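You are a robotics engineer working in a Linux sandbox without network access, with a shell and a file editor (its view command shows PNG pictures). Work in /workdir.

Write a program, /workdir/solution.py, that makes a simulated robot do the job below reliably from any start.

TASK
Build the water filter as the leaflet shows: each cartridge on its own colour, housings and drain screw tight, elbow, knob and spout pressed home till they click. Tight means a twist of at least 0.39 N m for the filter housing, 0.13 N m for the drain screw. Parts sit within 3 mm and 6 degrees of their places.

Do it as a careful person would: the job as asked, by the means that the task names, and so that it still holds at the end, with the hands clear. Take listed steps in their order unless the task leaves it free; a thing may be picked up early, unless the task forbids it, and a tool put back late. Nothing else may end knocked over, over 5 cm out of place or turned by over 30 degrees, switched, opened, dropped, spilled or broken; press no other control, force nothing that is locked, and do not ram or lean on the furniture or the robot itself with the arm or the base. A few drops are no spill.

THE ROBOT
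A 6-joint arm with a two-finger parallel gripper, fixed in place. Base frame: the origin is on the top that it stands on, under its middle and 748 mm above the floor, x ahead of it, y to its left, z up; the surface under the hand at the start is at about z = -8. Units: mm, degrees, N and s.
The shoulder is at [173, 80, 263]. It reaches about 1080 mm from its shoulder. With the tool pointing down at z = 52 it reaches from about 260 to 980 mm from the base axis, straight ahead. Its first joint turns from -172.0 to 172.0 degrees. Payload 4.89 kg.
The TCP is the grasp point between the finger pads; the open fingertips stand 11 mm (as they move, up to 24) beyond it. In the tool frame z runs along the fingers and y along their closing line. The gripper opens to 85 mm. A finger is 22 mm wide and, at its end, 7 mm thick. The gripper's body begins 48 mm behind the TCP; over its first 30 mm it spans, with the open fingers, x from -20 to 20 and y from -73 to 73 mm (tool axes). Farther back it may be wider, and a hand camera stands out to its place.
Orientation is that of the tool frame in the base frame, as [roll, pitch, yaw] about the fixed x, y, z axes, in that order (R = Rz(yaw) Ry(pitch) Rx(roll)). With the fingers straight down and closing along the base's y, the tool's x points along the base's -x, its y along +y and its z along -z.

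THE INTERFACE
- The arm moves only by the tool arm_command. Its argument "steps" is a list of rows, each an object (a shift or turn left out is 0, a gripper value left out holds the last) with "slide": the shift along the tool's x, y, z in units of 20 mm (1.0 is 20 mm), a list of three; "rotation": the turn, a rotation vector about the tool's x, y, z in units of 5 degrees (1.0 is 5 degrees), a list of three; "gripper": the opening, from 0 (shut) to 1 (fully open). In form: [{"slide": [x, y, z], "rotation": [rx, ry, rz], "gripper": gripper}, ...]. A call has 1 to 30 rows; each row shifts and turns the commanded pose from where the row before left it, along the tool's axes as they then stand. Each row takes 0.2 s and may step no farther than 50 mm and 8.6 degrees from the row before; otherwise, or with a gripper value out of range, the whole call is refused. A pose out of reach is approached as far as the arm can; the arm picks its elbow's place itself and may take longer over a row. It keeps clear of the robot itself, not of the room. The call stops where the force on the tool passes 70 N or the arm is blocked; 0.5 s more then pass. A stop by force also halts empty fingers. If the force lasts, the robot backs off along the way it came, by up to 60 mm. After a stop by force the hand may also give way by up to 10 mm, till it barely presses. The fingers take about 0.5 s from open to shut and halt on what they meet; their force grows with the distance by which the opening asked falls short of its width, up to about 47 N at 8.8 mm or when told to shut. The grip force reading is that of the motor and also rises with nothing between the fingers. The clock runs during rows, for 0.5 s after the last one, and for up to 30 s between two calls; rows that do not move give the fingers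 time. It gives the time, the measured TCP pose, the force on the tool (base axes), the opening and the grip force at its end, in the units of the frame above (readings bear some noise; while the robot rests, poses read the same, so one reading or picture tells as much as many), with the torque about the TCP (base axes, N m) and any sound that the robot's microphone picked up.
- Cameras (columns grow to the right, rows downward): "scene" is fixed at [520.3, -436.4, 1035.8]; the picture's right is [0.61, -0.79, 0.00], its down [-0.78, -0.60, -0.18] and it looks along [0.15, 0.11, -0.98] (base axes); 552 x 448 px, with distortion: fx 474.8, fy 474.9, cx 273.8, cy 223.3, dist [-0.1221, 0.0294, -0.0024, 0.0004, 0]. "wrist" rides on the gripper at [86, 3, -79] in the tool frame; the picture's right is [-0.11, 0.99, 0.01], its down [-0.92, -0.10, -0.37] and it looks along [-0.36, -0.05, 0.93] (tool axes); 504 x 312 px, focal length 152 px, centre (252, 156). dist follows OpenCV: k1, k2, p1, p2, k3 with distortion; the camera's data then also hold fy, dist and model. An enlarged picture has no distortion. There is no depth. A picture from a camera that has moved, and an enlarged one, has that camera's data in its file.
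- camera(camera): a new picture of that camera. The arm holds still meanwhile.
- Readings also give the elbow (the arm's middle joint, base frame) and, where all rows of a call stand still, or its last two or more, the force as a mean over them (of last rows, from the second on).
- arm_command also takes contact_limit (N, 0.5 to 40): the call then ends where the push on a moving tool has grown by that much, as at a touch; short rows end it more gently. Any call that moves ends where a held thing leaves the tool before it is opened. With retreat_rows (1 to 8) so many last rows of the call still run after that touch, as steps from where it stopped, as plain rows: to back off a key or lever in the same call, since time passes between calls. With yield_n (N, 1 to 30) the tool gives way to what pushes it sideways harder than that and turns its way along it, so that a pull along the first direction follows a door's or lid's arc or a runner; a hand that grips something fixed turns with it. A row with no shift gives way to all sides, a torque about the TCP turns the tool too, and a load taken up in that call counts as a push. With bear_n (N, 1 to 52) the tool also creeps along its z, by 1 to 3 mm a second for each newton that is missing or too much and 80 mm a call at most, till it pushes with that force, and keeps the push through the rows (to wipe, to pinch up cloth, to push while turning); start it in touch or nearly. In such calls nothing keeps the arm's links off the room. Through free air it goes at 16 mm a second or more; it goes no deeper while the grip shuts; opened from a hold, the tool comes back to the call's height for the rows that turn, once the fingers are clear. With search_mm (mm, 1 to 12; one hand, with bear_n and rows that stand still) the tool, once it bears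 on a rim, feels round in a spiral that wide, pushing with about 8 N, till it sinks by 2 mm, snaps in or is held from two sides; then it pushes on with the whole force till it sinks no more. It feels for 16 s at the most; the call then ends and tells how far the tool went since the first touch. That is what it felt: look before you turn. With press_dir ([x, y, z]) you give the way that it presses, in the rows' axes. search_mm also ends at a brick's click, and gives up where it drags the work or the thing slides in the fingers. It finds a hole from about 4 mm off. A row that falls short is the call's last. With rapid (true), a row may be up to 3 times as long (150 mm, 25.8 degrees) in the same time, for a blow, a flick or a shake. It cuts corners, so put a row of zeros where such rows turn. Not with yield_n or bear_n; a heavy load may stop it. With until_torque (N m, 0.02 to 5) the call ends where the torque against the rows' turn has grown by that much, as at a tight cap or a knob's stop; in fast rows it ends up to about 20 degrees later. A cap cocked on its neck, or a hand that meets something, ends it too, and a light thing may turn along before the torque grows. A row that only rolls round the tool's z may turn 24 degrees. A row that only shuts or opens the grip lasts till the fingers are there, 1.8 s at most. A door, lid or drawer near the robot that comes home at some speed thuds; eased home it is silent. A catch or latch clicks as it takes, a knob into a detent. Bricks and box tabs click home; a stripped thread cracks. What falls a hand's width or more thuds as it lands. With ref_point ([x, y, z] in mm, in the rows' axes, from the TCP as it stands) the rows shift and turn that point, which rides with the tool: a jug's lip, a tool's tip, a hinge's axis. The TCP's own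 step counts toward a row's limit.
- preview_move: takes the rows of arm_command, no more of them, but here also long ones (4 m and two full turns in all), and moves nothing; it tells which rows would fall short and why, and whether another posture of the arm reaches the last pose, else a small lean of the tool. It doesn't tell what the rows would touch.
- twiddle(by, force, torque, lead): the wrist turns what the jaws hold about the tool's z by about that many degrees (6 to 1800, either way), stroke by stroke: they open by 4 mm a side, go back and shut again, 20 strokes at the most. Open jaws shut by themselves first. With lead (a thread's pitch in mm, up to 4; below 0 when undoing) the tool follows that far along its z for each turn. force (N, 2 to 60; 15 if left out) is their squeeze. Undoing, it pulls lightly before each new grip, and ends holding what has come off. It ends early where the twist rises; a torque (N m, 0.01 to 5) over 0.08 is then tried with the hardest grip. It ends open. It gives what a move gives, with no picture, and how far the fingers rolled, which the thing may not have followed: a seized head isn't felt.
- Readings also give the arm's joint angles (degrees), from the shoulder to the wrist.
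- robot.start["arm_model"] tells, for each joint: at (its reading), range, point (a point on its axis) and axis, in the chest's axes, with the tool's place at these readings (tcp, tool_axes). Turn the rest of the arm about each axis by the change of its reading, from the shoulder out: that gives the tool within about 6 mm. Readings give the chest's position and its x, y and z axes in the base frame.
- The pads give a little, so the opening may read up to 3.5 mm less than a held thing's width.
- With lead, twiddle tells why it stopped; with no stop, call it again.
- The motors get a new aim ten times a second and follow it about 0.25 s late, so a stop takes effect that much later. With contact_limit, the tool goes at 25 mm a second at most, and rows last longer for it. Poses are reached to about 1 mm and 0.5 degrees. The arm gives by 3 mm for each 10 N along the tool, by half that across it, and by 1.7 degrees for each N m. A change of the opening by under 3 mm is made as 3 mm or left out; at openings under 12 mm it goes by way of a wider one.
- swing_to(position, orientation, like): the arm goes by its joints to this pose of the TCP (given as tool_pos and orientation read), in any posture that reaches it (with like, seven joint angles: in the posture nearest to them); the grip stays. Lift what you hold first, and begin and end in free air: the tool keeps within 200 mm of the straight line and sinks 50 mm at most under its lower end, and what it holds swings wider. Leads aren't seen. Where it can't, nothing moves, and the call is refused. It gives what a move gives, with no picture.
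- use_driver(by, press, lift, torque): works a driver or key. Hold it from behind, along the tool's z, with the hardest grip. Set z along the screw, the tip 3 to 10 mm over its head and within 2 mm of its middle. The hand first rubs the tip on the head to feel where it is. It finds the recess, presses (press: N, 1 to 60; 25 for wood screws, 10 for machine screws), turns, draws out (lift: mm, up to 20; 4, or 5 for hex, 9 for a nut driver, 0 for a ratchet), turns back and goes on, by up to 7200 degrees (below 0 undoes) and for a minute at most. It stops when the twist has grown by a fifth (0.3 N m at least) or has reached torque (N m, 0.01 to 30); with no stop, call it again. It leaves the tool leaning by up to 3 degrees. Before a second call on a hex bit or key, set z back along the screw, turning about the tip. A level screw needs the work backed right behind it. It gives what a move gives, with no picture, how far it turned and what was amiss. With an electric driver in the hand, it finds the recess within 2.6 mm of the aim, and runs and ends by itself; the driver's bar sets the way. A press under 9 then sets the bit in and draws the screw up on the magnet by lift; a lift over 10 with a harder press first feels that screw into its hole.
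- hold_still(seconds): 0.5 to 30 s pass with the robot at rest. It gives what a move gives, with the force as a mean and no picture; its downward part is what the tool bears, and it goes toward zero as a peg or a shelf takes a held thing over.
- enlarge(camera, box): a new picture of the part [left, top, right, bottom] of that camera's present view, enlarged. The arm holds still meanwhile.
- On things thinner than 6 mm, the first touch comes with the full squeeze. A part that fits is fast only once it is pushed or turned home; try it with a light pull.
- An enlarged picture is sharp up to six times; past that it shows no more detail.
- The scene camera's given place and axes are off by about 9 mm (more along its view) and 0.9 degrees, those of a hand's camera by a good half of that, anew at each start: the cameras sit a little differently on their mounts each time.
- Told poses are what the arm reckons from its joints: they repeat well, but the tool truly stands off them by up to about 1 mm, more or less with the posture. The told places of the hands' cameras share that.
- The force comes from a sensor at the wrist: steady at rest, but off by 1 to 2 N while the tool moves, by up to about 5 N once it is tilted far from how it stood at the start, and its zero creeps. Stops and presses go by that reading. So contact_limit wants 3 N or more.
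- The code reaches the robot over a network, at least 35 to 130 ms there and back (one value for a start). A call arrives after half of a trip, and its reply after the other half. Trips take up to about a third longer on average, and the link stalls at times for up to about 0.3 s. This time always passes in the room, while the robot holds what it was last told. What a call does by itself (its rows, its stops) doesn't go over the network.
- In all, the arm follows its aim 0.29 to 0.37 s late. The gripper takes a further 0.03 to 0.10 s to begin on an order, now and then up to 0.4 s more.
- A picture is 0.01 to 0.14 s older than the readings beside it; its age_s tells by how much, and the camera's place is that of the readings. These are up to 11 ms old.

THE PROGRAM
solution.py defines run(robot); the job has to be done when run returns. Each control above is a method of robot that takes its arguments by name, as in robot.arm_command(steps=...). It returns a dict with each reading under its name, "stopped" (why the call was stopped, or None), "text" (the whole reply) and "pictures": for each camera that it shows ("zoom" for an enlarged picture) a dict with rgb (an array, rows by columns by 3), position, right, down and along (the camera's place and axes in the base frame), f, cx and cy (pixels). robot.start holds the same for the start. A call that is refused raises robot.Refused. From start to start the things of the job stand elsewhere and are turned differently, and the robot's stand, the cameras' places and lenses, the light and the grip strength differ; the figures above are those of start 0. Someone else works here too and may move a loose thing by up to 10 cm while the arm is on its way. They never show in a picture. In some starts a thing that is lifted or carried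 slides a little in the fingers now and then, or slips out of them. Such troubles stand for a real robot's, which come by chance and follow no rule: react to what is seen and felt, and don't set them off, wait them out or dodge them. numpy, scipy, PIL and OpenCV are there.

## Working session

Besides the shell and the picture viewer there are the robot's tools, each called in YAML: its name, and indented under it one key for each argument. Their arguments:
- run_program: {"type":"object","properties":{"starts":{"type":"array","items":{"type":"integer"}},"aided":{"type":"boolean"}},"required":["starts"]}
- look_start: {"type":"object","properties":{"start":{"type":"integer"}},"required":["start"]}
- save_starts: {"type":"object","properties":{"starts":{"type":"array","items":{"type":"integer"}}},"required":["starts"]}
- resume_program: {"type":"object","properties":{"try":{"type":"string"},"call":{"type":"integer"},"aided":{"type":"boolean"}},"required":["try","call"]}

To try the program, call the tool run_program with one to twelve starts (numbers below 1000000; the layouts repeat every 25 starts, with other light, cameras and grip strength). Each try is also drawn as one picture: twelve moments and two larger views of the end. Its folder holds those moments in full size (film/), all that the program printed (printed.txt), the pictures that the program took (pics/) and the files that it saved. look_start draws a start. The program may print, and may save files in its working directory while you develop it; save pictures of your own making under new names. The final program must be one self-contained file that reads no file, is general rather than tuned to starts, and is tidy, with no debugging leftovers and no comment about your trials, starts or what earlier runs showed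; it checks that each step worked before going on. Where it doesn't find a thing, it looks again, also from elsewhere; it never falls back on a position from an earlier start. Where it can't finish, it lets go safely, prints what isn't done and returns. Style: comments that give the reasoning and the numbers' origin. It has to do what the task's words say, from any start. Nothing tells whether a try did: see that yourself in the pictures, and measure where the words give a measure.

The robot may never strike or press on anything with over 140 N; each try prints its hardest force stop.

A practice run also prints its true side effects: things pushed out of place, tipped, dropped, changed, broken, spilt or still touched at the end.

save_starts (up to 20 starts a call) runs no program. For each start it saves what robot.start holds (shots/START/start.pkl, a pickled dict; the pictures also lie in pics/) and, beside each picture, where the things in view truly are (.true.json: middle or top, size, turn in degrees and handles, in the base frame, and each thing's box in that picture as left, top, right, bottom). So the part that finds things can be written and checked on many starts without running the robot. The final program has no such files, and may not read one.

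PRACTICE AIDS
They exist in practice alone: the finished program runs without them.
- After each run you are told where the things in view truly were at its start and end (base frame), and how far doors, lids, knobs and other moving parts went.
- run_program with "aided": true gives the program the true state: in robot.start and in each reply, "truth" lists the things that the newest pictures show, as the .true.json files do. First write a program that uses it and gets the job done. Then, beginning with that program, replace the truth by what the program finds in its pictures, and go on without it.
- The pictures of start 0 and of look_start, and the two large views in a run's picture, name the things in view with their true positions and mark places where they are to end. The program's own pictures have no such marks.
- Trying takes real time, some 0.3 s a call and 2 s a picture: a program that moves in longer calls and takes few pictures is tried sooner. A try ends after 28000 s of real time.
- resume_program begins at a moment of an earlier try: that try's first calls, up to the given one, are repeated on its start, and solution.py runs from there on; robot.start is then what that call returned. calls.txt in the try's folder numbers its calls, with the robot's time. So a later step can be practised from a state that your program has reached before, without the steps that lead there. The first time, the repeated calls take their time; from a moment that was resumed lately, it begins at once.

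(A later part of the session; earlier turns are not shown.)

```bash
cd /workdir && cat src/g_plan.py
```

```text
# --------------------------------------------------------------------------------------------------
# Planning: how to hold a part, where to look from, and how to get there without touching anything.
# --------------------------------------------------------------------------------------------------

ROOM = 12.0  # more room than this round the hand is no better
STRADDLE = 16.0  # the jaws come down this much wider than what they are to grip
RELEASE = 10.0  # and open by this much to let go
LIFT = 20.0  # a straight lift that frees a part from any hole that it stands in
CLUTTER = 110.0  # a loose thing that has been moved unseen may stand this high over the table
DETOUR = 20.0  # the cost of setting a part down to grip it anew; an easy move costs about 10

Move = collections.namedtuple('Move', 'cost grasp goal')
cost_of = operator.attrgetter('cost')


def slant(tool):
    """The cost of leaning the hand: an upright one grips deepest and sees best."""
    return (angle_between(tool.z, -UP) / 25) ** 2


class Obstacles:
    def __init__(self, solids):
        self.solids = solids
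        self.middles = np.reshape([solid.middle for solid in solids], (-1, 3))
        self.reaches = np.reshape([solid.reach for solid in solids], (-1, 1))

    def gaps(self, spheres):
        """How near the spheres come to each of the solids that are close by."""
        near = cdist(self.middles, spheres[:, :3]) < self.reaches + spheres[:, 3] + 2 * ROOM
        return [(solid.distance(spheres[row, :3]) - spheres[row, 3]).min()
                for solid, row in zip(self.solids, near) if row.any()]


class Grasp:
    """A pose of the tool on a part, and the part's width there."""

    def __init__(self, tool, part_pose, width, cost=0.0, straddle=STRADDLE):
        self.tool, self.width, self.cost = tool, width, cost
        self.hold = tool.inverse() @ part_pose
        self.opening = min(width + straddle, FULL_OPENING)


class Planner:
    def __init__(self, arm, camera, bench):
        self.arm, self.kinematics, self.lens, self.bench = arm, arm.kinematics, camera.lens, bench

    def body(self, opening, load=()):
        """The hand, and the points of what it holds, as spheres in the tool frame."""
        hand = hand_spheres(opening, self.lens)
        # Only the fingertips are meant to come close to things; the rest is also less well measured.
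        return np.concatenate([hand + np.outer(hand[:, 2] < -20, (0, 0, 0, 3)),
                               np.c_[np.reshape(load, (-1, 3)), np.ones(len(load))]])

    def gaps(self, pose, q, body, obstacles):
        """The gaps round hand and arm."""
        body = carried(pose, body)
        arm, links = self.kinematics.bulk(q)
        return np.array(obstacles.gaps(np.concatenate([body, arm + (0, 0, 0, 10)]))
                        + [(link.distance(body[:, :3]) - body[:, 3]).min() for link in links])

    def strain(self, pose, body, obstacles):
        """A cost for being near things and near the joints' limits; infinite where it can't be."""
        q = self.kinematics.joints(pose)
        if q is None:
            return np.inf
        gaps = self.gaps(pose, q, body, obstacles)
        if gaps.min() < 0.5:
            return np.inf
        spare = np.minimum(q - self.kinematics.low, self.kinematics.high - q)
        return (np.sum(np.maximum(ROOM / gaps - 1, 0)) + np.sum(np.maximum(20 - spare, 0) ** 2) / 30
                + abs(q[5]) / 120)

    def height(self, pose, body):
        return (body[:, :3] @ pose.R[2] - body[:, 3]).min() + pose.p[2] - self.bench.table

    def lifted(self, pose, by):
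        """The pose that much higher, and drawn in as far as the arm's reach then asks."""
        for inward in np.r_[0, np.geomspace(3, 300, 30)]:
            higher = pose.shifted(by * UP - inward * level(heading(pose.p)))
            if self.kinematics.joints(higher) is not None:
                return higher
        return pose

    def rise(self, pose, body, height, back=0.0, spacing=15.0):
        """Poses that lead back along the fingers and then up, till all of the body is that high."""
        way = [pose.shifted(-by * pose.z) for by in np.arange(0, back + 1, spacing)]
        climb = height - self.height(way[-1], body)
        count = int(np.ceil(climb / spacing - 0.1))
        return way + [self.lifted(way[-1], climb * (k + 1) / count) for k in range(count)]

    def way_out(self, pose, opening, obstacles, height):
        """The cost and the poses of the better way for the open hand to go from the pose, or to come."""
        body, best = self.body(opening), (np.inf, None)
        for back in (0.0, 45.0):
            worst, way = 0.0, self.rise(pose, body, height, back)
            for at in way:
                worst = max(worst, back / 45 + self.strain(at, body, obstacles))
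                if worst >= best[0]:
                    break
            if worst < best[0] or not back:
                best = worst, way
        return best if best[0] < np.inf and all(map(self.arm.can_reach, (pose, best[1][-1]))) else (np.inf, best[1])

    def route(self, start, goal, body, obstacles):
        """Poses that lead up, across by the joints, and down to the goal, and whether each is tight."""
        best = (-np.inf, None)
        heights = ([0] if dist(start.p[:2], goal.p[:2]) < 100 else []) + [CLUTTER + 30, 190, 250, 330]
        # Close by a wall, the hand has to draw in toward the robot before it can turn.
        for radius, height in itertools.product((np.inf, 750, 600), heights):
            up, down = (self.rise(pose, body, height, spacing=30) for pose in (start, goal))
            for leg in (up, down):
                while np.hypot(*leg[-1].p[:2]) > radius:
                    leg.append(leg[-1].shifted(-30 * level(heading(leg[-1].p))))
            down.reverse()
            first, last = (self.kinematics.joints(pose) for pose in (up[-1], down[0]))
            first = self.arm.q if first is None else first
            if not self.arm.can_reach(down[0]):
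                continue
            over = [self.kinematics.chain(q)[1] for q in np.linspace(first, last, 21)]
            rows = sum(max(dist(a.p, b.p) / 36, a.angle_to(b) / 6.3) for a, b in zip(over, over[1:]))
            over = [self.kinematics.chain(q)[1] for q in np.linspace(first, last, int(rows) + 2)[1:-1]]
            over = [self.lifted(pose, max(height - self.height(pose, body), 0)) for pose in over]
            # The arm lags and cuts corners on its way across, so it needs more room there.
            way = [(pose, self.least_gap(pose, body, obstacles) - need)
                   for leg, need in ((up[1:] + up[1:][-1:], 1), (over, 18), (down[:1] + down, 1)) for pose in leg]
            least = min(spare for _, spare in way)
            if least > best[0]:
                best = least, [(pose, spare < 0) for pose, spare in way + way[-1:]]
            if least >= 0:
                break
        if best[0] < -17:
            raise Trouble('no free way there')
        return best[1]

    def least_gap(self, pose, body, obstacles):
        q = self.kinematics.joints(pose)
        return -99.0 if q is None else self.gaps(pose, q, body, obstacles).min()

    def viewpoint(self, points, body, part, earlier, distance):
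        """A pose that shows the points, which may be the part's, from another side than the earlier eyes; or None."""
        target, options = points.mean(axis=0), []
        points = points[::len(points) // 40 + 1]
        # These sight lines (in the tool frame) pass the open fingers and lie well inside the picture.
        sights = unit([(-0.3, 0, 1), (0.1, 0, 1), (-0.2, 0.55, 1), (-0.2, -0.55, 1)])
        for azimuth, tilt, sight, far in itertools.product(range(0, 360, 30), range(-45, 46, 15), sights, (1, 1.4)):
            axes = tool_axes(heading(self.arm.pose.y) + azimuth, tilt)
            eye = target - far * distance * axes @ sight
            pose = Pose(eye - axes @ self.lens.p, axes)
            q = self.kinematics.joints(pose)
            if q is not None:
                alike = sum(max(45 - angle_between(eye - target, other - target), 0) for other in earlier)
                flat = max(angle_between(eye - target, UP) - 30, 0)
                options.append((np.abs(q - self.arm.q).max() / 10 + alike / 2 + flat / 3 + 5 * far, eye, pose))
        solids, obstacles = self.bench.solids(part), Obstacles(self.bench.obstacles(self.bench.held))
        best = (np.inf, None)
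        for cost, eye, pose in sorted(options, key=lambda option: option[0]):
            if cost < best[0] and self.height(pose, body) > CLUTTER:
                cost += 30 * hidden(points, eye, solids).mean()
                if cost < best[0] and self.least_gap(pose, body, obstacles) > 20 and self.arm.can_reach(pose):
                    best = cost, pose
        return best[1]

    def grasps(self, part, pose, grips):
        """Every way to grip the part at that pose with the jaws level."""
        skews, asides, straddles = (0,), (0,), (STRADDLE,)
        if pose is part.cramped:
            # Then the jaws may turn the part as they shut, take it with the pads' edges, and come down close by it.
            skews, asides, straddles = (0, -15, 15, -30, 30), (0, -6, 6), (STRADDLE, 6)
        for (rank, (x, z, width, closing)), twin, skew in itertools.product(enumerate(grips), part.twins(pose), skews):
            width, point = width * part.scale, twin @ (part.scale * np.array([x, 0, z]))
            twin, floor = twin.turned(turn(UP * skew), point), self.bench.floor_at(point)
            first = heading(twin.R.T @ cross(UP, twin.z))
            lines = [level(first + angle) for angle in range(0, 360, 15)] if closing is None else [closing, -closing]
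            for line, tilt, aside in itertools.product(lines @ twin.R.T, range(-60, 61, 10), asides):
                if abs(line[2]) < (0.2 if closing is None else 0.39):
                    axes = tool_axes(heading(line) + 90, tilt)
                    tip = point + axes @ (aside, 0, GRIP_DEPTH * part.scale)
                    # The lower corner of a tilted pad has to stay off what the part lies on.
                    raised = max(floor + 1.1 + PAD_WIDTH / 2 * abs(axes[2, 0]) - tip[2], 0)
                    tool = Pose(tip + raised * UP - tip_length(width) * axes[:, 2], axes)
                    failures = sum(tool.angle_to(other) < 25 for other in part.failed_grasps)
                    # The camera has to see the spout's foot to bring it to its port, and then its hook to turn it true.
                    blind = part.kind is SPOUT and tool.x @ twin.x * (-1 if part.seated else 1) > 0.45
                    # The jaws set a round part square between them.
                    square = swing_onto(twin.z, twin.z - (twin.z @ tool.y) * tool.y * (closing is None))
                    shaky = abs(skew) + 2 * abs(aside) + 2 * raised ** 2 * (part.kind is RING)
                    cost = 2 * rank + slant(tool) + 6 * failures + 15 * blind + shaky
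                    for straddle in straddles:
                        yield Grasp(tool, twin.turned(square, point), width, cost + STRADDLE - straddle, straddle)

    def picks(self, part, pose, grasps, others):
        """Those of the grasps that the hand can get to among the other solids, the best first."""
        around, including = Obstacles(others), Obstacles(others + part.solids(pose))
        queue = [(grasp.cost, number, 0, grasp) for number, grasp in enumerate(grasps)
                 if self.kinematics.joints(grasp.tool.shifted(LIFT * UP)) is not None]
        # Each further check can only add to a grasp's cost, so it is made only for the best so far.
        heapq.heapify(queue)
        while queue and queue[0][0] < np.inf:
            _, number, checks, grasp = heapq.heappop(queue)
            if checks == 0:
                grasp.cost += self.strain(grasp.tool, self.body(grasp.width), around) / 2
            elif checks == 1:
                grasp.cost += self.way_out(grasp.tool, grasp.opening, including, self.hover(part, pose))[0]
            else:
                yield grasp
                continue
            heapq.heappush(queue, (grasp.cost, number, checks + 1, grasp))

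    def hover(self, part, pose):
        """The height from which the hand comes down on a part."""
        return max(CLUTTER, (pose @ part.shape.skin)[:, 2].max() + 20 - self.bench.table)

    def put_cost(self, part, grasp, pose, drop, around):
        """The cost of setting the part down at the pose, from that far above, and leaving it."""
        tool, opening = pose @ grasp.hold.inverse(), grasp.width + RELEASE
        cost = self.strain(tool.shifted(drop * UP), self.body(opening), around)
        jutting = np.c_[pose @ part.jutting, np.zeros(len(part.jutting))]
        if cost == np.inf or pose.z[2] > 0.9 and min(around.gaps(jutting), default=ROOM) < 6:
            return np.inf
        including = Obstacles(around.solids + part.solids(pose))
        return cost + self.way_out(tool, opening, including, self.hover(part, pose))[0]

    def moves(self, part, pose, goal, drop, any_heading=False):
        """Ways to bring the part from the pose to the goal, the best first."""
        period = 0 if any_heading else part.kind.period
        pivot = goal.p if abs(goal.z[2]) > 0.5 else goal @ part.shape.middle
        grasps = []
        for grasp in self.grasps(part, pose, part.kind.grips):
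            # A round part that is laid down is rolled so that the hand comes from above.
            rolls = part.kind.period < 360 and abs(goal.z[2]) < 0.5
            grasp.goal = goal @ Pose(R=turn(-UP * heading(grasp.hold.R[2]) * rolls))
            tool = grasp.goal @ grasp.hold.inverse()
            if tool.z[2] < -0.45 and abs(tool.y[2]) < 0.5:
                grasp.cost += slant(tool)
                grasps.append(grasp)
        around, known, best = Obstacles(self.bench.obstacles(part)), {}, {}
        for grasp in itertools.islice(self.picks(part, pose, grasps, around.solids), 120):
            if best and grasp.cost > min(map(cost_of, best.values())) + 12 * any_heading:
                break
            facing = heading((grasp.goal @ grasp.hold.inverse()).y)
            for spin in np.arange(0, 360, period) if period else np.arange(0, 360, 15) - facing:
                put = grasp.goal.turned(turn(UP * spin), pivot)
                tool = put @ grasp.hold.inverse()
                key = (*np.round(np.r_[tool.p / 2, 20 * tool.x]), len(part.jutting) and round(heading(put.y)))
                if key not in known:
                    known[key] = self.put_cost(part, grasp, put, drop, around)
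                cost, sector = grasp.cost + known[key], round(heading(put.x + put.z) / 30) % 12
                if cost < best.get(sector, [np.inf])[0]:
                    best[sector] = Move(cost, grasp, put)
        return sorted(best.values(), key=cost_of)

    def moves_aside(self, part):
        # Gripped where it was propped up, it may not quite come down to the table before the fingertips do.
        goals = [goal.shifted(5 * UP * (part.pose is part.cramped)) for goal in self.bench.spare_poses(part)]
        return sorted((move for goal in goals for move in self.moves(part, part.pose, goal, LIFT, any_heading=True)),
                      key=cost_of)

    def move_to_seat(self, part, pose):
        """The best move into the seat. A part that has to face a certain way may get there by stages."""
        seat, drop = self.bench.seat(part, part.kind.rest), part.scale * (part.kind.entry - part.kind.rest) + LIFT
        moves = self.moves(part, pose, seat, drop) + [Move(np.inf, None, None)]
        if part.kind.period == 360 and moves[0].cost > 1.5 * DETOUR:
            wrong = pose.angle_to(seat) if dist(pose.p, seat.p) < 9 else 360
            moves += [Move(cost + DETOUR * (1 + put.angle_to(seat) / 180), grasp, put)
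                      for cost, grasp, put in self.moves(part, pose, seat, drop, any_heading=True)
                      if put.angle_to(seat) < wrong - 25]
        return min(moves, key=cost_of)

    def next_move(self, part):
        """The move into the seat, or else one to a spot where the part can be gripped better, or else None."""
        best = self.move_to_seat(part, part.pose)
        bearable = (3 + (part.kind.period == 360)) * DETOUR
        for move in self.moves_aside(part) if best.cost > bearable else ():
            if move.cost + bearable < best.cost:
                onward = self.move_to_seat(part, move.goal).cost
                best = min(best, move._replace(cost=move.cost + DETOUR + onward), key=cost_of)
        if best.cost > 8 * DETOUR and part.cramped is not part.pose:
            part.cramped = part.pose
            return self.next_move(part)
        return best if best.grasp else None

    def pushes(self, part):
        """For each way that the part can slide, the shift that brings it most room within easy reach, and that room."""
        skin = part.pose @ part.shape.skin
        # What it lies on is not in its way.
        beside = [solid for solid in self.bench.solids(part) + self.bench.walls
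                  if solid.distance(skin + 3 * UP).min() < solid.distance(skin).min() + 2]
        for way in spokes(36):
            rooms, pushes = [], np.outer(np.arange(0, 40 + 1.5 * part.shape.reach, 10), way)
            gaps = np.min([solid.distance(skin + pushes[:, None]) for solid in beside], axis=0)
            for push, gap in zip(pushes, gaps):
                # It glances off what it only grazes.
                if gap.min() < min(gaps[0].min(), 0) - 8:
                    break
                rooms.append(np.minimum(gap, 60).mean() + min(gap.min(), 0) - 0.1 * awkward(part.middle + push))
            if len(rooms) > 3:
                yield pushes[3 + np.argmax(rooms[3:])], max(rooms[3:])

    def nudge(self, part):
        """Where the shut fingertips come down beside the part to push it toward more room, and the push."""
        bench, body, skin = self.bench, self.body(0), part.pose @ part.shape.skin
        bulk, options = skin.mean(axis=0), []
        for (push, room), azimuth, tilt in itertools.product(self.pushes(part), range(0, 360, 90), range(-45, 46, 15)):
            way, axes, edgewise = unit(push), tool_axes(heading(push) + azimuth, tilt), azimuth % 180 == 0
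            # The tips meet it in line with its bulk, so that it doesn't just swing round.
            in_line = np.abs((skin - bulk) @ cross(UP, way)) < 14
            behind = ((bulk - skin[in_line]) @ way).max(initial=0) + 14 + edgewise * (4 + 20 * abs(axes[2, 0]))
            lowest = bench.floor_at(bulk) + 3 + PAD_WIDTH / 2 * abs(axes[2, 0])
            for rise in (max(lowest - bulk[2], -8), 8):
                tool = Pose(bulk - behind * way + rise * UP - tip_length(0) * axes[:, 2], axes)
                options.append((slant(tool) + 5 * edgewise + max(rise, 0) - room, tool, push))
        around, including = Obstacles(bench.obstacles(part)), Obstacles(bench.obstacles())
        best = (np.inf, None, None)
        for cost, tool, push in sorted(options, key=lambda option: option[0]):
            if cost < best[0]:
                cost += max(self.strain(tool.shifted(share * push), body, around) for share in np.linspace(0, 1, 6))
            if cost < best[0]:
                cost += self.way_out(tool, 0, including, self.hover(part, part.pose))[0]
            if cost < best[0]:
                best = cost, tool, push
        if best[1] is None:
            raise Trouble('no way to grip it')
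        note('  nudge %.0f' % best[0], best[2], 'az %.0f tilt %.0f' % (heading(best[1].y) + 90, np.degrees(np.arcsin(best[1].x[2]))))  # DEV
        return best[1:]

    def pick_cost(self, part, more=()):
        """The cost of just getting hold of the part, perhaps with more solids in the way."""
        grasps = self.grasps(part, part.pose, part.kind.grips) if part.pose else ()
        picks = self.picks(part, part.pose or Pose(), grasps, self.bench.obstacles(part) + list(more))
        return next(map(cost_of, picks), np.inf)

    def blocks(self, other, part):
        """Whether the other part is loose, and all that keeps the hand from the part."""
        if other is part or other.seated or not other.pose or dist(other.middle, part.middle) > 200:
            return False
        pose, other.pose = other.pose, None
        without, other.pose = self.pick_cost(part), pose
        return without < np.inf and self.pick_cost(part) == np.inf

    def hemmed_in(self, part):
        """Whether the part will be much harder to get at once the housings stand on the base."""
        housings = [rod.placed(Pose(self.bench.on_base(at, HOUSING.home)), part.scale)
                    for at in BOSSES for rod in HOUSING.rods]
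        return (min(rod.distance(part.middle) for rod in housings) < 150
                and self.pick_cost(part, housings) > self.pick_cost(part) + 2 * DETOUR)

    def way_to_unload(self, part, grasp):
        """The spare pose in which the part, held as it is, is best set down."""
        around, options = Obstacles(self.bench.obstacles(part)), [Move(np.inf, grasp, None)]
        rolls = range(0, 360, part.kind.period or 30)
        for rest, spin, roll in itertools.product(self.bench.spare_poses(part), range(0, 360, 45), rolls):
            goal = rest.turned(turn(UP * spin), rest @ part.shape.middle) @ Pose(R=turn(UP * roll))
            cost = slant(goal @ grasp.hold.inverse())
            if cost < 8:
                options.append(Move(cost + self.put_cost(part, grasp, goal.shifted(2 * UP), LIFT, around), grasp, goal))
        return min(options, key=cost_of).goal

    def rolls(self, point, opening, obstacles):
        """The widest run of poses, 5 degrees apart, in which the upright hand has room at the point."""
        body, runs = self.body(opening), [[]]
        upright = Pose(point, tool_axes(heading(point) + 180))
        q = self.kinematics.joints(upright)
        for roll in range(-165, 166, 5) if q is not None else ():
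            pose = upright @ Pose(R=turn(UP * (roll - q[5])))
            if self.least_gap(pose, body, obstacles) > 0.5:
                runs[-1].append(pose)
            else:
                runs.append([])
        if not any(runs):
            raise Trouble('no room for the hand there')
        return max(runs, key=len)
```

```bash
cd /workdir && cat src/h_scout.py
```

```text
# --------------------------------------------------------------------------------------------------
# Looking round: the robot moves its camera to find the base and the parts.
# --------------------------------------------------------------------------------------------------

# Views of the whole bench as heading from the base's, distance and tilt: two of the near half and
# two of the far one. They are taken from above the leaflets, which stand 290 mm high.
OVERVIEWS = [(28, 450, 0), (9, 740, -15), (-16, 770, -20), (-22, 450, 0)]
OVERVIEW_HEIGHT = 420.0
# The share of a part's outline that a close view has to show. A lookalike gives up to 0.55.
FAINT, LIKELY, CERTAIN = 0.28, 0.4, 0.57


class Scout:
    def __init__(self, robot):
        self.arm = Arm(robot)
        self.camera, self.bench = Camera(self.arm), Bench()
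        self.planner = Planner(self.arm, self.camera, self.bench)

    def body(self):
        part = self.bench.held
        return self.planner.body(self.arm.opening, self.bench.hold @ part.shape.skin if part else ())

    def keep_track(self):
        """Update where the held part is. Jaws that have shut have lost it."""
        bench = self.bench
        if bench.held:
            bench.held.pose = self.arm.pose @ bench.hold
            if self.arm.opening < 2:
                bench.held = None
                raise Trouble('it has slipped out of the jaws')
            if 'left the tool' in str(self.arm.stopped):
                raise Trouble('it is slipping')

    def travel(self, goal):
        arm, bench = self.arm, self.bench
        arm.unloaded()
        way = self.planner.route(arm.pose, goal, self.body(), Obstacles(bench.obstacles(bench.held)))
        # A tight stretch is taken slowly, ready to stop at a touch.
        for tight, stretch in itertools.groupby(way, key=lambda step: step[1]):
            arm.follow([pose for pose, _ in stretch], **({'contact_limit': 12} if tight else {}))
            note('  tight', arm.pose.p) if tight else 0  # DEV
            self.keep_track()
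            if arm.stopped:
                raise Blocked(arm.stopped)

    def overview(self, bearing, radius, tilt):
        camera = self.camera
        # Brackets and lenses differ: at no tilt, the picture is to reach 25 degrees back toward the robot.
        edge = camera.lens.R @ (0, -camera.picture['cy'], camera.picture['f'])
        axes = tool_axes(bearing + 180, tilt + 25 - np.degrees(np.arctan2(edge[0], edge[2])))
        self.travel(self.planner.lifted(Pose(radius * level(bearing), axes), OVERVIEW_HEIGHT))
        return camera.panorama()

    def overviews(self):
        return [self.overview(heading(self.bench.base.p) + aside, radius, tilt) for aside, radius, tilt in OVERVIEWS]

    def survey(self):
        """Find the base, learn the camera's error on it, and take stock of the parts."""
        bench, camera = self.bench, self.camera
        for bearing in (-15, 25, -55, 65):
            shots = [self.overview(bearing, 520, 0)]
            base, scale, share = find_base(shots)
            if share > 0.45:
                break
        else:
            raise Trouble('the filter base is nowhere to be seen')
        bench.base = base
        shots += self.overviews()
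        base, scale, camera.correction = calibrate(base, scale, shots, camera.correction, (18, 6, 2))
        bench.set_up(base, scale, shots)
        close = self.round_base()
        base, bench.scale, camera.correction = calibrate(base, scale, shots + close, camera.correction, (9, 2, 1))
        bench.boards = [board.placed(base @ bench.base.inverse()) for board in bench.boards]
        bench.base, bench.table = base, base.p[2]
        bench.discs = bench.disc_colours(close)
        for part in bench.take_stock(shots):
            part.pose = self.find(part, shots)
        bench.push_walls_back()

    def round_base(self):
        """Close views of the base. The camera's offset shows only where the hand turns between them."""
        bench, planner = self.bench, self.planner
        points = bench.base @ Shape(BASE_RODS, bench.scale).skin
        body, obstacles = self.body(), Obstacles(bench.obstacles())
        shots = []
        for aside, tilt in ((110, 35), (180, 20), (180, -30), (260, -20)):
            axes = tool_axes(heading(bench.base.p) + aside, tilt)
            pose = Pose(points.mean(axis=0) - axes @ (self.camera.lens.p + 280 * unit((-0.1, 0, 1))), axes)
            # The parts aren't found yet; the tallest of them stands 160 mm high.
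            pose = planner.rise(pose, body, 185)[-1]
            if planner.least_gap(pose, body, obstacles) > 20 and self.arm.can_reach(pose):
                self.travel(pose)
                shots.append(self.camera.look(points, 15, 0.6))
        return shots

    def views(self, part, points, distance, pixel_size, count=2):
        """Pictures of the points from several sides, as far as the arm gets there."""
        shots = []
        for _ in range(count):
            pose = self.planner.viewpoint(points, self.body(), part, [shot.eye for shot in shots], distance)
            if pose:
                self.travel(pose)
            shots.append(self.camera.look(points, 15, pixel_size))
        return shots

    def glance(self, part, spread=RESTING, least=LIKELY):
        """Refine the part's pose from where the hand is. False if it isn't there, None if it is hidden."""
        shots = [self.camera.look(part.pose @ part.shape.skin)]
        if not self.in_view(part, shots):
            note('  hidden', part.kind.name)  # DEV
            return None
        pose, share = self.match(part, shots, spread)
        if share > least:
            part.pose = pose
        return bool(share > least)

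    def inspect(self, part):
        """Match the part more freely, and from two sides."""
        shots = self.views(part, part.pose @ part.shape.skin, 230, 0.45)
        return self.match(part, shots, LOOSE) if self.in_view(part, shots) else (part.pose, 0.0)

    def in_view(self, part, shots):
        return any(shot.share_in_view(part.shape, part.pose, self.bench.solids(part)) > 0.35 for shot in shots)

    def match(self, part, shots, spread):
        """The pose near the part's own that suits the pictures best, and the share of its outline that is there."""
        shape, solids = part.shape, self.bench.solids(part)
        pose, share = fit(shape, part.pose, shots, spread, 5.0, solids)
        # A part that has shifted, leant over or turned still has some of its lines in place, so these are tried too.
        shifts = ground_grid((0, 0), 15 if spread[0] > 1 else 2.4, 0, 1.2)
        other, rival = seek(shape, part.variants(spread == LOOSE), shifts, shots, spread, solids)
        marks = np.vstack([shape.middle, part.jutting])
        apart = np.linalg.norm(other @ marks - pose @ marks, axis=1).max()
        if rival > share + (0.05 if apart > 4 else 0.15) and (
                part.has_room(other, solids) or not part.has_room(pose, solids)):
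            note('  rival %.2f %.2f' % (share, rival), other.p - pose.p)  # DEV
            pose, share = other, rival
        if spread in (SEATED, LOOSE) if part.kind is RING else spread == LOOSE and LIKELY < share < CERTAIN:
            other, rival = part.prop_up(pose, shots[0].eye, shots, solids)
            note('    tried %.2f %.2f' % (share, rival), other.p - pose.p, angle_between(other.z, UP), part.has_room(other, solids))  # DEV
            if rival > share + (0.04 if part.kind is RING else 0.15) and part.has_room(other, solids):
                note('  propped %.2f %.2f' % (share, rival), other.p - pose.p)  # DEV
                pose, share = other, rival
        note('  match', part.kind.name, len(shots), '%.2f' % share, pose @ part.shape.middle - part.middle, '%.1f' % angle_between(pose.z, part.pose.z), _true(part, pose))  # DEV
        # A bare boss has much the outline of a ring, and a wooden edge that of a tube, but not their colours.
        red, green, _ = colour = part.colour(pose, shots, solids) / self.bench.white
        return pose, share * {RING: green < 0.8 * red, TUBE: suits(colour, TUBE)}.get(part.kind, True)

    def leads(self, part, overviews):
        """Poses that the part may have: its last one, then what shows round there, then all over the bench."""
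        bench = self.bench

        def showing(shots, places):
            return (pose for _, pose in itertools.islice(bench.candidates(part, shots, places, thorough=True), 6))

        if part.pose:
            near = bench.places(part.middle, 170)
            yield part.pose
            if len(near) and not overviews:
                yield from showing(self.views(part, near, 330, 1.1, 3), near)
        yield from showing(overviews or self.overviews(), bench.places(bench.centre, BENCH_RADIUS))

    def find(self, part, overviews=()):
        """Look closely at lead after lead till one is certain. Gives the best pose, None if none is likely."""
        bench, last, best = self.bench, part.pose, (None, LIKELY)
        bench.unsure = part.solids() if last else []
        if part.at is not None:
            bench.unsure += part.solids(bench.seat(part, part.kind.rest))
        try:
            for part.pose in self.leads(part, overviews):
                best = max(best, self.inspect(part), key=share_of)
                # Any round thing lends a ring much of its outline.
                if share_of(best) > CERTAIN + 0.15 * (part.kind is RING):
                    break
                bench.unsure += part.solids(best[0]) if best[0] else []
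        finally:
            bench.unsure, part.pose = [], best[0] or last
        return best[0]

    def sight_base(self):
        """Measure the base anew from where the hand is. False if it had to be sought from elsewhere."""
        bench = self.bench
        shape = bench.assembly()
        solids = [solid for part in bench.parts if part.pose and not part.seated for solid in part.solids()]
        shot = self.camera.look(bench.base @ shape.skin, 15, 0.9)
        pose, share = fit(shape, bench.base, [shot], FLAT, 5.0, solids)
        if share < 0.55:
            # Turned a little, it still has some of its lines in place.
            poses = [bench.base.turned(turn(UP * yaw)) for yaw in np.arange(-9, 10, 1.5)]
            pose, share = max((pose, share), seek(shape, poses, ground_grid((0, 0), 14, 0, 2), [shot], FLAT, solids),
                              key=share_of)
        note('  base %.2f' % share, pose.p - bench.base.p, '%.2f' % pose.angle_to(bench.base), pose.p)  # DEV
        if share > 0.33:
            bench.move_base(pose)
            return True
        for radius, sweep in ((130, 30), (200, 180)):
            places = ground_grid(bench.base.p, radius + 100, bench.table + 50, 40)
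            shots = self.views(None, places, 2 * radius + 120, 1.1)
            poses = [bench.base.turned(turn(UP * yaw)) for yaw in np.arange(-sweep, sweep, 2.5)]
            pose, share = seek(shape, poses, ground_grid((0, 0), radius, 0), shots, FLAT)
            note('  base sought %.2f' % share, pose.p - bench.base.p, '%.2f' % pose.angle_to(bench.base), pose.p)  # DEV
            if share > 0.33:
                bench.move_base(pose)
                return False
        raise Trouble('the base is nowhere to be seen')

    def sight_seat(self, part):
        """The same, and most closely where the part is to go."""
        bench = self.bench
        if not self.sight_base():
            return False
        seat = bench.seat(part, 0)
        guide = Shape(PORT_RODS if part.kind.entry == PORT_TOP else BOSS_RODS, bench.scale)
        shot = self.camera.look(seat @ guide.skin, 8, 0.3)
        solids = [solid for solid in bench.solids() if solid.distance(seat @ guide.skin).max() > 2]
        pose, share = fit(guide, seat, [shot], (0.7, 0.7, 0.01, 0.01, 0.01, 0.01), 2.0, solids)
        note('  guide %.2f' % share, pose.p - seat.p)  # DEV
        if share > 0.3:
            bench.move_base(bench.base.shifted(pose.p - seat.p))
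        return True

    def sight_hold(self):
        """See whether the held part has slid in the jaws, and allow for it."""
        arm, bench = self.arm, self.bench
        part, pose, shape = bench.held, arm.pose @ bench.hold, bench.held.shape
        pads = arm.pose @ Pose((tip_length(arm.opening) - GRIP_DEPTH) * UP)
        shot = self.camera.look(pose @ shape.skin, 15)
        stayed = fit(shape, pose, [shot], np.full(6, 0.3), 1.5, frame=pads)[1]
        slid, share = fit(shape, pose, [shot], SLIPPED, 5.0, frame=pads)
        if stayed < LIKELY:
            shot = self.camera.look(pose @ shape.skin, 20 + shape.reach, 0.6)
            poses = [pose.turned(turn(angle * pads.y), pads.p) for angle in np.arange(-45, 45, 120 / shape.reach)]
            shifts = ground_grid((0, 0), 18, 0, 1.5)[:, [0, 2, 1]] @ pads.R.T
            slid, share = max((slid, share), seek(shape, poses, shifts, [shot], SLIPPED, frame=pads), key=share_of)
        # One view tells little along its sight lines, so only a shift across them counts.
        before, after = pose @ shape.skin, slid @ shape.skin
        aside = np.linalg.norm(np.cross(after - before, unit(before - shot.eye)), axis=1).max()
        note('  in hand %.2f %.2f aside %.1f' % (stayed, share, aside), arm.pose.R.T @ (slid @ shape.middle - pose @ shape.middle), turn_vector(arm.pose.R.T @ slid.R @ pose.R.T @ arm.pose.R), _true(part, pose), _true(part, slid))  # DEV
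        if aside > 1.2 and share > max(stayed + 0.05, 0.3):
            bench.hold = arm.pose.inverse() @ slid
        self.keep_track()
```

```bash
cd /workdir && sed -n 1,260p src/i_job.py
```

```text
# --------------------------------------------------------------------------------------------------
# The job.
# --------------------------------------------------------------------------------------------------

# The leaflet's steps 6 to 8: each fitting, its port, and its heading on the base.
FITTINGS = [(SCREW, PORTS[1], 0), (ELBOW, PORTS[0], 180), (KNOB, PORTS[2], 0), (SPOUT, PORTS[3], -90)]
# For each thread its pitch, and the twist to leave it at: well over the 0.39 and 0.13 N m asked.
THREADS = {HOUSING: (3.0, 0.5), SCREW: (1.75, 0.26)}
PUSH_FITS = (ELBOW, KNOB, SPOUT)


class Fitter(Scout):
    """Takes the parts to the base one by one and makes them fast."""

    def come_down(self, way):
        """Follow the way to its last pose, slowly enough to stop at a touch."""
        arm, goal = self.arm, way[-1]
        arm.unloaded()
        if arm.follow(way[:-1] + [goal.shifted(8 * unit(way[-2].p - goal.p))], contact_limit=8):
            arm.trim()
            arm.follow([goal], step=3, contact_limit=6)
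        if arm.stopped and dist(arm.pose.p, goal.p) > 3:
            raise Blocked('something is in the way')

    def reach_for(self, part, tool, opening):
        """Bring the hand to a pose at the part, following the part if it is a little off."""
        planner, planned = self.planner, part.pose
        way = planner.way_out(tool, opening, Obstacles(self.bench.obstacles()), planner.hover(part, planned))[1]
        self.travel(way[-1])
        # Where it lies, the spout mirrors the table and hardly shows.
        least = FAINT if part.kind is SPOUT and planned.z[2] < 0.9 else LIKELY
        if (self.sight_base() if part.seated else self.glance(part, least=least)) is False:
            raise Trouble('it is not where it was')
        if part.seated and part.kind in (SCREW, ELBOW, KNOB):
            self.glance(part, (1, 1, 0.3, 0.1, 0.1, 3))
        motion = part.pose @ planned.inverse()
        if abs(planned.z[2]) > 0.9 and part.kind.period < 360:
            motion = Pose(part.middle - planned @ part.shape.middle)
        if dist(motion @ tool.p, tool.p) > 6:
            raise Trouble('it has shifted')
        part.failed_grasps.append(tool)
        self.arm.grip(opening)
        self.come_down([motion @ pose for pose in way[::-1]])
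        part.failed_grasps.pop()

    def take_hold(self, part, grasp):
        """Grip the part, and see how it sits in the jaws."""
        arm, bench, kind = self.arm, self.bench, part.kind
        flip = part.pose.inverse() @ grasp.tool @ grasp.hold
        self.reach_for(part, grasp.tool, grasp.opening)
        arm.grip(0)
        note('  gripped', arm.opening, '%.1f' % grasp.width, arm.force, arm.squeeze)  # DEV
        part.pose = part.pose @ flip
        # Level jaws don't tilt what stands straight, nor a round part that lies flat.
        steep = abs(part.pose.z[2])
        lean = 0.7 if steep > 0.999 and kind is not SPOUT or steep < 0.04 and kind.period < 360 else 3
        slide = 0.8 if part.seated else 3
        # The pads give by up to 3.5 mm. While the part still rests on something its height is
        # known, so one view places it.
        if abs(arm.opening - grasp.width) > 3.5 or (
                self.glance(part, (slide, slide, 0.4, lean, lean, 8), FAINT) is False and not part.seated):
            part.failed_grasps.append(grasp.tool)
            arm.grip(grasp.width + 6)
            raise Trouble('the jaws missed it')
        bench.held, bench.hold = part, arm.pose.inverse() @ part.pose

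    def lift(self, by):
        """Lift the held part free. No part weighs over 2 N, so a harder pull means that it is caught."""
        arm, part, start = self.arm, self.bench.held, self.arm.pose
        arm.shift(by * UP, contact_limit=6 if self.has_entered(part) else 12)
        self.keep_track()
        # The rack is loose and weighs only 4 N, but it hangs far to one side.
        laden = (part.kind in (TUBE, SPOUT) and arm.force[2] < arm.zero - 2.2
                 and dist(arm.torque, arm.zero_torque) > 0.14)
        note('  weight %.1f %.2f' % (arm.zero - arm.force[2], dist(arm.torque, arm.zero_torque)))  # DEV
        if laden:
            arm.follow([start], step=3, contact_limit=12)
        if laden or arm.stopped and dist(arm.pose.p, start.p) < by - LIFT / 2:
            note('  lift', arm.pose.p - start.p, arm.force, arm.stopped)  # DEV
            part.stuck = part.kind in THREADS and self.has_entered(part)
            part.failed_grasps.append(start)
            arm.bear(1)
            self.keep_track()
            self.bench.held = None
            raise Trouble("it doesn't come up")

    def carry(self, *poses, **options):
        """Move the held part straight through the poses. False if that was stopped."""
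        done = self.arm.follow([pose @ self.bench.hold.inverse() for pose in poses], **options)
        self.keep_track()
        return done

    def insert(self, part, goal):
        """Carry the held part over its seat and lower it into it, to the goal pose."""
        arm, bench, planner = self.arm, self.bench, self.planner
        on_base, depth = bench.base.inverse() @ goal, part.scale * (part.kind.entry - part.kind.rest)
        for _ in range(4):
            above = (bench.base @ on_base).shifted((depth + LIFT) * UP) @ bench.hold.inverse()
            self.travel(above)
            self.sight_hold()
            if not self.sight_seat(part):
                continue
            goal = bench.base @ on_base
            tool = goal @ bench.hold.inverse()
            if planner.least_gap(tool, planner.body(arm.opening + RELEASE), Obstacles(bench.obstacles(part))) < -2.5:
                raise Trouble('held like this, it leaves the hand no room')
            if dist(tool.p[:2], above.p[:2]) < 10 and tool.angle_to(above) < 5:
                if self.lower(part, goal, depth):
                    return
                # Where it has jammed on the part under it, that may have come up with it.
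                if part.under and not self.locate(part.under):
                    raise Trouble('the part under it has come out')
        raise Trouble("it won't go into its seat")

    def lower(self, part, goal, depth):
        """Lower the held part to the goal, feeling for the way where it catches. False if it stays caught."""
        arm, kind = self.arm, part.kind
        # A push fit stops short: at a knock it would click home, whichever way it faces.
        end = 1 if kind in PUSH_FITS else -kind.slack - 1
        # A housing that rests on the rim of its boss sinks when it is let go, or when it is turned.
        near_enough = kind.slack * (2 if kind is HOUSING else 1)

        def left():
            self.keep_track()
            return part.pose.p[2] - goal.p[2]

        for height in (12, 7, 3):
            arm.trim()
            if not self.carry(goal.shifted((depth + height) * UP), contact_limit=6):
                break
        note('  over', part.pose.p - goal.p, arm.zero)  # DEV
        for _ in range(3):
            # At 10 mm/s the arm's lag adds only some 10 N to a touch; down a tube it may go faster.
            for height, step in [(depth - 5, 2), (12, 5)] * int(depth > 20) + [(end, 2)]:
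                if height < left() and not arm.shift((height - left()) * UP, step=step, contact_limit=4):
                    break
            caught = left()
            note('  down', part.pose.p - goal.p, arm.force, arm.stopped and arm.stopped[:40])  # DEV
            if caught < 2.5 or kind is RING:
                break
            if kind not in PUSH_FITS:
                arm.bear(7)
                arm.bear(1)
                note('  searched', part.pose.p - goal.p, arm.force)  # DEV
            if left() < near_enough or left() > caught - 2 and not self.feel_round():
                break
        if left() < near_enough:
            return True
        self.lift(depth + LIFT - left())
        return False

    def feel_round(self):
        """Slide the held part in widening circles over the edge that it has caught on. True if it sinks."""
        arm, caught = self.arm, self.arm.pose.p[2]
        # Only the arm's spring pushes, with 13 N, so the part can't shoot home when it slips in.
        low = arm.aim.shifted((caught - arm.aim.p[2] - 4) * UP)
        for offset in np.concatenate([1.5 * ring * spokes(4 * ring + 1) for ring in range(5)]):
            arm.follow([low.shifted(offset)], step=2)
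            if arm.pose.p[2] < caught - 2:
                break
        note('    wriggled', offset, arm.pose.p - low.p, arm.force)  # DEV
        arm.shift((arm.pose.p - arm.aim.p) * UP)
        return arm.pose.p[2] < caught - 1.5

    def set_down(self, goal):
        """Carry the held part to a pose on the table and lower it till it touches."""
        part = self.bench.held
        self.travel(goal.shifted(LIFT * UP) @ self.bench.hold.inverse())
        self.sight_hold()
        self.arm.trim()
        self.carry(goal.shifted(10 * UP), goal.shifted(-8 * UP), step=2, contact_limit=4)
        part.pose = part.pose.shifted((goal.p - part.pose.p) * UP)

    def let_go(self, part, opening):
        """Open the jaws that far and take the hand up and away from the part."""
        arm, planner = self.arm, self.planner
        opening = min(opening, FULL_OPENING)
        arm.grip(opening)
        arm.unloaded()
        self.bench.held = None
        height = planner.hover(part, part.pose) if part.pose else CLUTTER
        cost, way = planner.way_out(arm.pose, opening, Obstacles(self.bench.obstacles()), height)
        note('  slow way out') if cost == np.inf else 0  # DEV
        arm.follow(way[1:] + [FULL_OPENING], **({'contact_limit': 12} if cost == np.inf else {}))

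    def transfer(self, part, move):
        """Make one move with the part, into its seat or aside."""
        note('  plan az %.0f tilt %.0f -> az %.0f tilt %.0f cost %.0f %.0f' % (heading(move.grasp.tool.y) + 90, np.degrees(np.arcsin(move.grasp.tool.x[2])), heading((move.goal @ move.grasp.hold.inverse()).y) + 90, np.degrees(np.arcsin((move.goal @ move.grasp.hold.inverse()).x[2])), move.grasp.cost, move.cost), move.goal.p)  # DEV
        self.take_hold(part, move.grasp)
        if part.kind is SPOUT and part.pose.z[2] > 0.98:
            # It leans in its hole; drawn out askew, it would wedge there and take the rack along.
            self.arm.unloaded()
            self.carry(part.pose.turned(swing_onto(part.pose.z, UP)))
        self.lift(LIFT)
        if self.over_seat(part, move.goal):
            self.insert(part, move.goal)
        else:
            self.set_down(move.goal)
        self.let_go(part, self.arm.opening + RELEASE)

    def nudge(self, part):
        """Push a part out of a spot where the jaws can't get round it."""
        arm = self.arm
        tool, push = self.planner.nudge(part)
        self.reach_for(part, tool, 0)
        start = arm.pose
        arm.shift(push, contact_limit=5)
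        # The tips come down some 7 mm short of it.
        part.pose = part.pose.shifted(max(dist(arm.pose.p, start.p) - 7, 0) * unit(push))
        arm.shift(-5 * unit(push))
        self.let_go(part, 0)

    def over_seat(self, part, pose, within=10):
        return part.at is not None and pose is not None and dist(pose.p[:2], self.bench.seat(part, 0).p[:2]) < within

    def has_entered(self, part):
        return self.over_seat(part, part.pose, 30) and part.pose.p[2] < self.bench.seat(part, part.kind.entry).p[2] + 5

    def locate(self, part):
        """See where the part is, and whether that is in its seat and the right way round."""
        bench, kind = self.bench, part.kind

        def settle():
            height = kind.home if part.fast or kind is RING else kind.rest
            # Till it has clicked, the weight of its hook makes the spout lean as far as its port allows.
            lean = 2.7 * (kind is SPOUT and not part.fast)
            part.pose = Pose(bench.on_base(part.at, height), turn(UP * heading(part.pose.x))) @ tipped(0, lean)

        expected = self.over_seat(part, part.pose, 30) and abs(part.pose.z[2]) > 0.8
        if expected:
            settle()
        # From one side, a ring that hangs askew differs little from one that lies flat and shows all its outline.
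        if not (expected and self.glance(part, SEATED, 0.85 if kind is RING else LIKELY) and self.sits(part)):
            if expected:
                # Work on the part may have dragged the base.
                self.sight_base()
                settle()
            if part.fast or part.stuck:
                part.pose = max((part.pose, LIKELY), self.inspect(part), key=share_of)[0]
            else:
                part.seated = False
                if not self.find(part):
                    raise Trouble('it is nowhere to be seen')
                bench.push_walls_back()
        part.seated = part.fast or part.stuck or part.at is not None and self.sits(part)
        if part.seated:
            part.proud = part.middle[2] - (bench.seat(part, kind.home) @ part.shape.middle)[2]
            note('  proud %.1f' % part.proud)  # DEV
            if kind is not RING:
                settle()
        return part.seated

    def sits(self, part):
        kind, seat = part.kind, self.bench.seat(part, part.kind.home if part.fast else part.kind.rest)
        off = seat.local(part.middle) - part.shape.middle
        lean = angle_between(part.pose.z * np.sign(part.pose.z[2]) if kind.two_ended else part.pose.z, UP)
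        yaw = wrap(heading(seat.R.T @ part.pose.x), kind.period) if kind.period else 0
        note('  sits', off, 'lean %.1f yaw %.1f' % (lean, yaw))  # DEV
        if kind is RING:
            # Round its boss a ring can't lean by over 17 degrees; if it does, one side is hooked inside the rim.
```

```bash
cd /workdir && sed -n 260,520p src/i_job.py
```

```text
            # Round its boss a ring can't lean by over 17 degrees; if it does, one side is hooked inside the rim.
            return np.hypot(*off[:2]) < 5 and lean < 18
        foot = off if kind.two_ended else seat.local(part.pose.p)
        # The spout is set upright and turned true when it is pressed home.
        true = lean < 10 and abs(yaw) < 20 if kind is SPOUT else lean < 6 and abs(yaw) < 3.5
        return np.hypot(*foot[:2]) < 3 and off[2] < kind.slack and true

    def tamp(self, part):
        """Push a ring that hangs on its boss down, with a fingertip on either side of the boss."""
        arm, bench = self.arm, self.bench
        opening = 2 * BOSS_RADIUS * bench.scale + 2.5
        tips = bench.on_base(part.at, PLATE_TOP + 5)
        poses = self.planner.rolls(tips + tip_length(opening) * UP, opening, Obstacles(bench.obstacles(part)))
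        # The jaws close along the ring's slope, so that one finger meets its highest point.
        tool = max(poses, key=lambda pose: abs(pose.y @ unit(part.pose.z * (1, 1, 0))) - pose.angle_to(arm.pose) / 900)
        self.reach_for(part, tool.shifted(28 * UP), opening)
        arm.shift(-30 * UP, step=3, contact_limit=13)
        note('  tamped', arm.pose.p - tool.p, arm.force)  # DEV
        arm.shift(3 * UP)
        self.let_go(part, opening + 3)

    def screw_down(self, part):
        """Turn the part down its thread stroke by stroke, and tighten it."""
        arm, bench, kind = self.arm, self.bench, part.kind
        pitch, twist = THREADS[kind]
        _, height, width, _ = kind.grips[0]
        width, opening = width * part.scale, width * part.scale + 8
        lowest = bench.on_base(part.at, kind.home + height - GRIP_DEPTH) + tip_length(width) * UP
        poses = self.planner.rolls(lowest, opening, Obstacles(bench.obstacles(part)))
        stroke = 5 * (len(poses) - 1)
        note('  stroke', stroke)  # DEV
        if stroke < 15:
            raise Trouble('no room to turn it')
        self.reach_for(part, poses[0].shifted(part.scale * (kind.rest - kind.home) * UP), opening)
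        first, idle = arm.q[5], arm.torque[2]

        def regrip(closed):
            arm.unloaded()
            back = arm.screwing(first - arm.q[5])[:-1] + [Pose(arm.pose.p, poses[0].R)] * 2
            arm.follow([opening] + back + [closed], swing=22)

        # A light grip slips at the thread's end, before the base turns or the thread strips.
        light, needed, turned = width - 1.8, 360 * part.scale * (kind.rest - kind.home) / pitch, 0.0
        arm.grip(light)
        for _ in range(int(2 * needed / stroke) + 3):
            advance = min(pitch * stroke / 360, arm.pose.p[2] - lowest[2])
            if kind is HOUSING and turned + stroke > 0.7 * needed:
                # Near the end the hand goes slowly, and leans with 5 N so that the base doesn't turn along.
                arm.shift(-(advance + 1.5) * UP)
                arm.follow(arm.screwing(stroke) + [arm.screwing(stroke, -1.5)[-1]], swing=5, until_torque=twist / 3)
            else:
                arm.follow(arm.screwing(stroke, advance), swing=15, until_torque=twist / 3)
            turned += arm.q[5] - first
            note('  turned %.0f' % turned, arm.pose.p - lowest, arm.force, arm.torque[2], arm.opening, arm.squeeze, arm.stopped and arm.stopped[:40]) if kind is HOUSING or arm.stopped or turned % 360 < stroke else 0  # DEV
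            if arm.stopped or arm.torque[2] > idle + twist / 3:
                regrip(0)
                part.fast = self.tighten(idle + twist, min(0.7 * stroke, 40), 16 * (kind is HOUSING))
                if part.fast:
                    break
            regrip(light)
        self.let_go(part, opening)

    def tighten(self, twist, room, weight):
        """Turn on in small steps till the twist, read between them, is that high."""
        arm = self.arm
        # Leaning on the part holds the base against the twist; the arm gives 3 mm for 10 N.
        lean = 0.3 * weight * UP
        arm.shift(-lean)
        for _ in range(int(room / 2)):
            arm.follow(arm.screwing(2))
            note('    twist', arm.q[5], arm.torque[2], arm.force)  # DEV
            if arm.torque[2] > twist:
                return True
        arm.shift(lean)
        return False

    def press_home(self, part):
        """Press the part down till it clicks: the spout by its pipe, the others with the shut fingertips."""
        arm, planner, others = self.arm, self.planner, self.bench.obstacles(part)
        if part.kind is SPOUT:
            grasp = next(planner.picks(part, part.pose, planner.grasps(part, part.pose, SPOUT.grips[:1]), others), None)
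            if grasp is None:
                raise Trouble('no way to grip it')
            self.take_hold(part, grasp)
            # It is set upright and turned true first.
            arm.unloaded()
            self.carry(self.bench.seat(part, SPOUT.rest))
        else:
            poses = planner.rolls(part.pose @ ((2 * part.shape.middle[2] + tip_length(0)) * UP), 0, Obstacles(others))
            self.reach_for(part, poses[len(poses) // 2].shifted(5 * UP), 0)
            arm.shift(-10 * UP, step=2, contact_limit=4)
        # A push fit takes up to 49 N; the last pushes add to the 52 N that bearing gives at most.
        start = arm.pose
        for force in (10, 25, 40, 52, 52, None, None, None):
            if force:
                arm.bear(force)
            else:
                arm.shift(-1.5 * UP)
            note('  press', force, arm.pose.p, arm.force, arm.heard)  # DEV
            part.fast = 'snap' in arm.heard or 'click' in arm.heard
            if part.fast or dist(arm.pose.p, start.p) > 10:
                break
        arm.bear(1)
        self.let_go(part, arm.opening + STRADDLE * (part.kind is SPOUT))

    def recover(self, part, trouble):
        """Free the hand, and see how things stand now."""
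        arm, bench = self.arm, self.bench
        arm.rest()
        if bench.held and arm.opening > 2 and not self.has_entered(part):
            goal = self.planner.way_to_unload(part, Grasp(arm.pose, arm.pose @ bench.hold, arm.opening))
            if goal:
                self.set_down(goal)
            else:
                self.carry(part.pose.shifted(-400 * UP), contact_limit=4)
        if arm.opening < FULL_OPENING - 3 or isinstance(trouble, Blocked):
            self.let_go(part, arm.opening + RELEASE)
        if isinstance(trouble, Blocked):
            near = [other for other in bench.parts if other is not part and other.pose and not other.seated
                    and dist(other.middle[:2], arm.pose.p[:2]) < 200]
            self.sight_base()
            for other in near:
                self.find(other)
        self.locate(part)

    def work_on(self, part, step):
        """Repeat the step, which tells when there is no more to do, and get over any trouble. False if it fails."""
        trouble, troubles = None, []
        for _ in range(14):
            try:
                if trouble or not part.pose:
                    self.recover(part, trouble)
                    trouble = None
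                if step(part):
                    return True
                self.locate(part)
            except Trouble as new:
                print(f'{part.kind.name}: {new}')
                trouble = new
                troubles.append(str(new))
                if troubles.count(str(new)) == 5:
                    break
        return False

    def install(self, part):
        """Do the next thing that the part needs. True if it is home and needs nothing more."""
        kind = part.kind
        if part.under and not part.under.seated:
            if not self.work_on(part.under, self.install):
                raise Trouble('the part under it is missing')
        elif not part.seated:
            self.arm.heard = ''
            move = self.planner.next_move(part)
            if move:
                self.transfer(part, move)
            else:
                self.make_room(part)
        elif kind in THREADS and not part.fast:
            self.screw_down(part)
        elif kind in PUSH_FITS and not part.fast:
            self.press_home(part)
        elif kind is RING and part.proud > 1.5:
            self.tamp(part)
        else:
            return part.proud < min(kind.slack, 5)
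        return False

    def confirm(self, part):
        """Look again at a part that is about to be covered, and put it right if need be."""
        self.locate(part)
        return self.install(part)

    def move_aside(self, part, needed):
        """Bring the part to a roomy spot, if that is needed and can be done."""
        def step(_):
            moves = self.planner.moves_aside(part) if needed(part) else []
            if moves:
                self.transfer(part, moves[0])
            return not moves

        self.work_on(part, step)

    def make_room(self, part):
        """Free a part that the jaws can't get at: move its neighbour aside, or else push it out."""
        blocks = functools.partial(self.planner.blocks, part=part)
        for other in filter(blocks, self.bench.parts):
            self.move_aside(other, blocks)
            if not blocks(other):
                return
        self.nudge(part)

    def steps(self):
        """The leaflet's steps: each kind of part, its place on the base and its heading there."""
        bench = self.bench
        # The hand mostly comes from the robot's side, so the farthest boss is served first.
        order = np.argsort([-np.linalg.norm(bench.on_base(at, 0)) for at in BOSSES])
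        return [(row[boss], BOSSES[boss], 0) for row in ([RING] * 3, [TUBE] * 3, bench.discs, [HOUSING] * 3)
                for boss in order] + FITTINGS

    def build(self):
        """Take the steps in their order. Gives the names of the parts that are left."""
        bench, steps, topmost = self.bench, self.steps(), {}
        for number, (kind, at, facing) in enumerate(steps):
            loose = [part for part in bench.parts if part.at is None]
            # While only the rings are on, the hand still gets at what lies close by the base.
            for part in loose if number == 3 else ():
                if part.kind not in (TUBE, SPOUT):
                    self.move_aside(part, self.planner.hemmed_in)
            part = min((part for part in loose if part.kind is kind), key=self.planner.pick_cost)
            part.at, part.facing, part.under = at, facing, topmost.get(tuple(at))
            topmost[tuple(at)] = part
            note('PART', number, part.kind.name, part.at[0])  # DEV
            ready = part.under is None or self.work_on(part.under, self.confirm)
            if not (ready and self.work_on(part, self.install)):
                return [kind.name for kind, _, _ in steps[number:]]
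        return []

    def stand_back(self):
        """Set down what may still be held, and take the open hand well clear."""
        arm, part = self.arm, self.bench.held
        arm.unloaded()
        if part:
            arm.shift(-400 * UP, contact_limit=4)
            part.pose = arm.pose @ self.bench.hold
            self.let_go(part, arm.opening + RELEASE)
        bearing = heading(arm.pose.p)
        try:
            self.travel(Pose(520 * level(bearing) + OVERVIEW_HEIGHT * UP, tool_axes(bearing + 180)))
        except Trouble as trouble:
            print(f'The hand stays where it is: {trouble}')


def run(robot):
    fitter = Fitter(robot)
    try:
        fitter.survey()
        left = fitter.build()
        print('Not done: ' + ', '.join(left) if left else 'The water filter is built.')
    except Trouble as trouble:
        print(f'Nothing is done: {trouble}')
    finally:
        fitter.stand_back()
```

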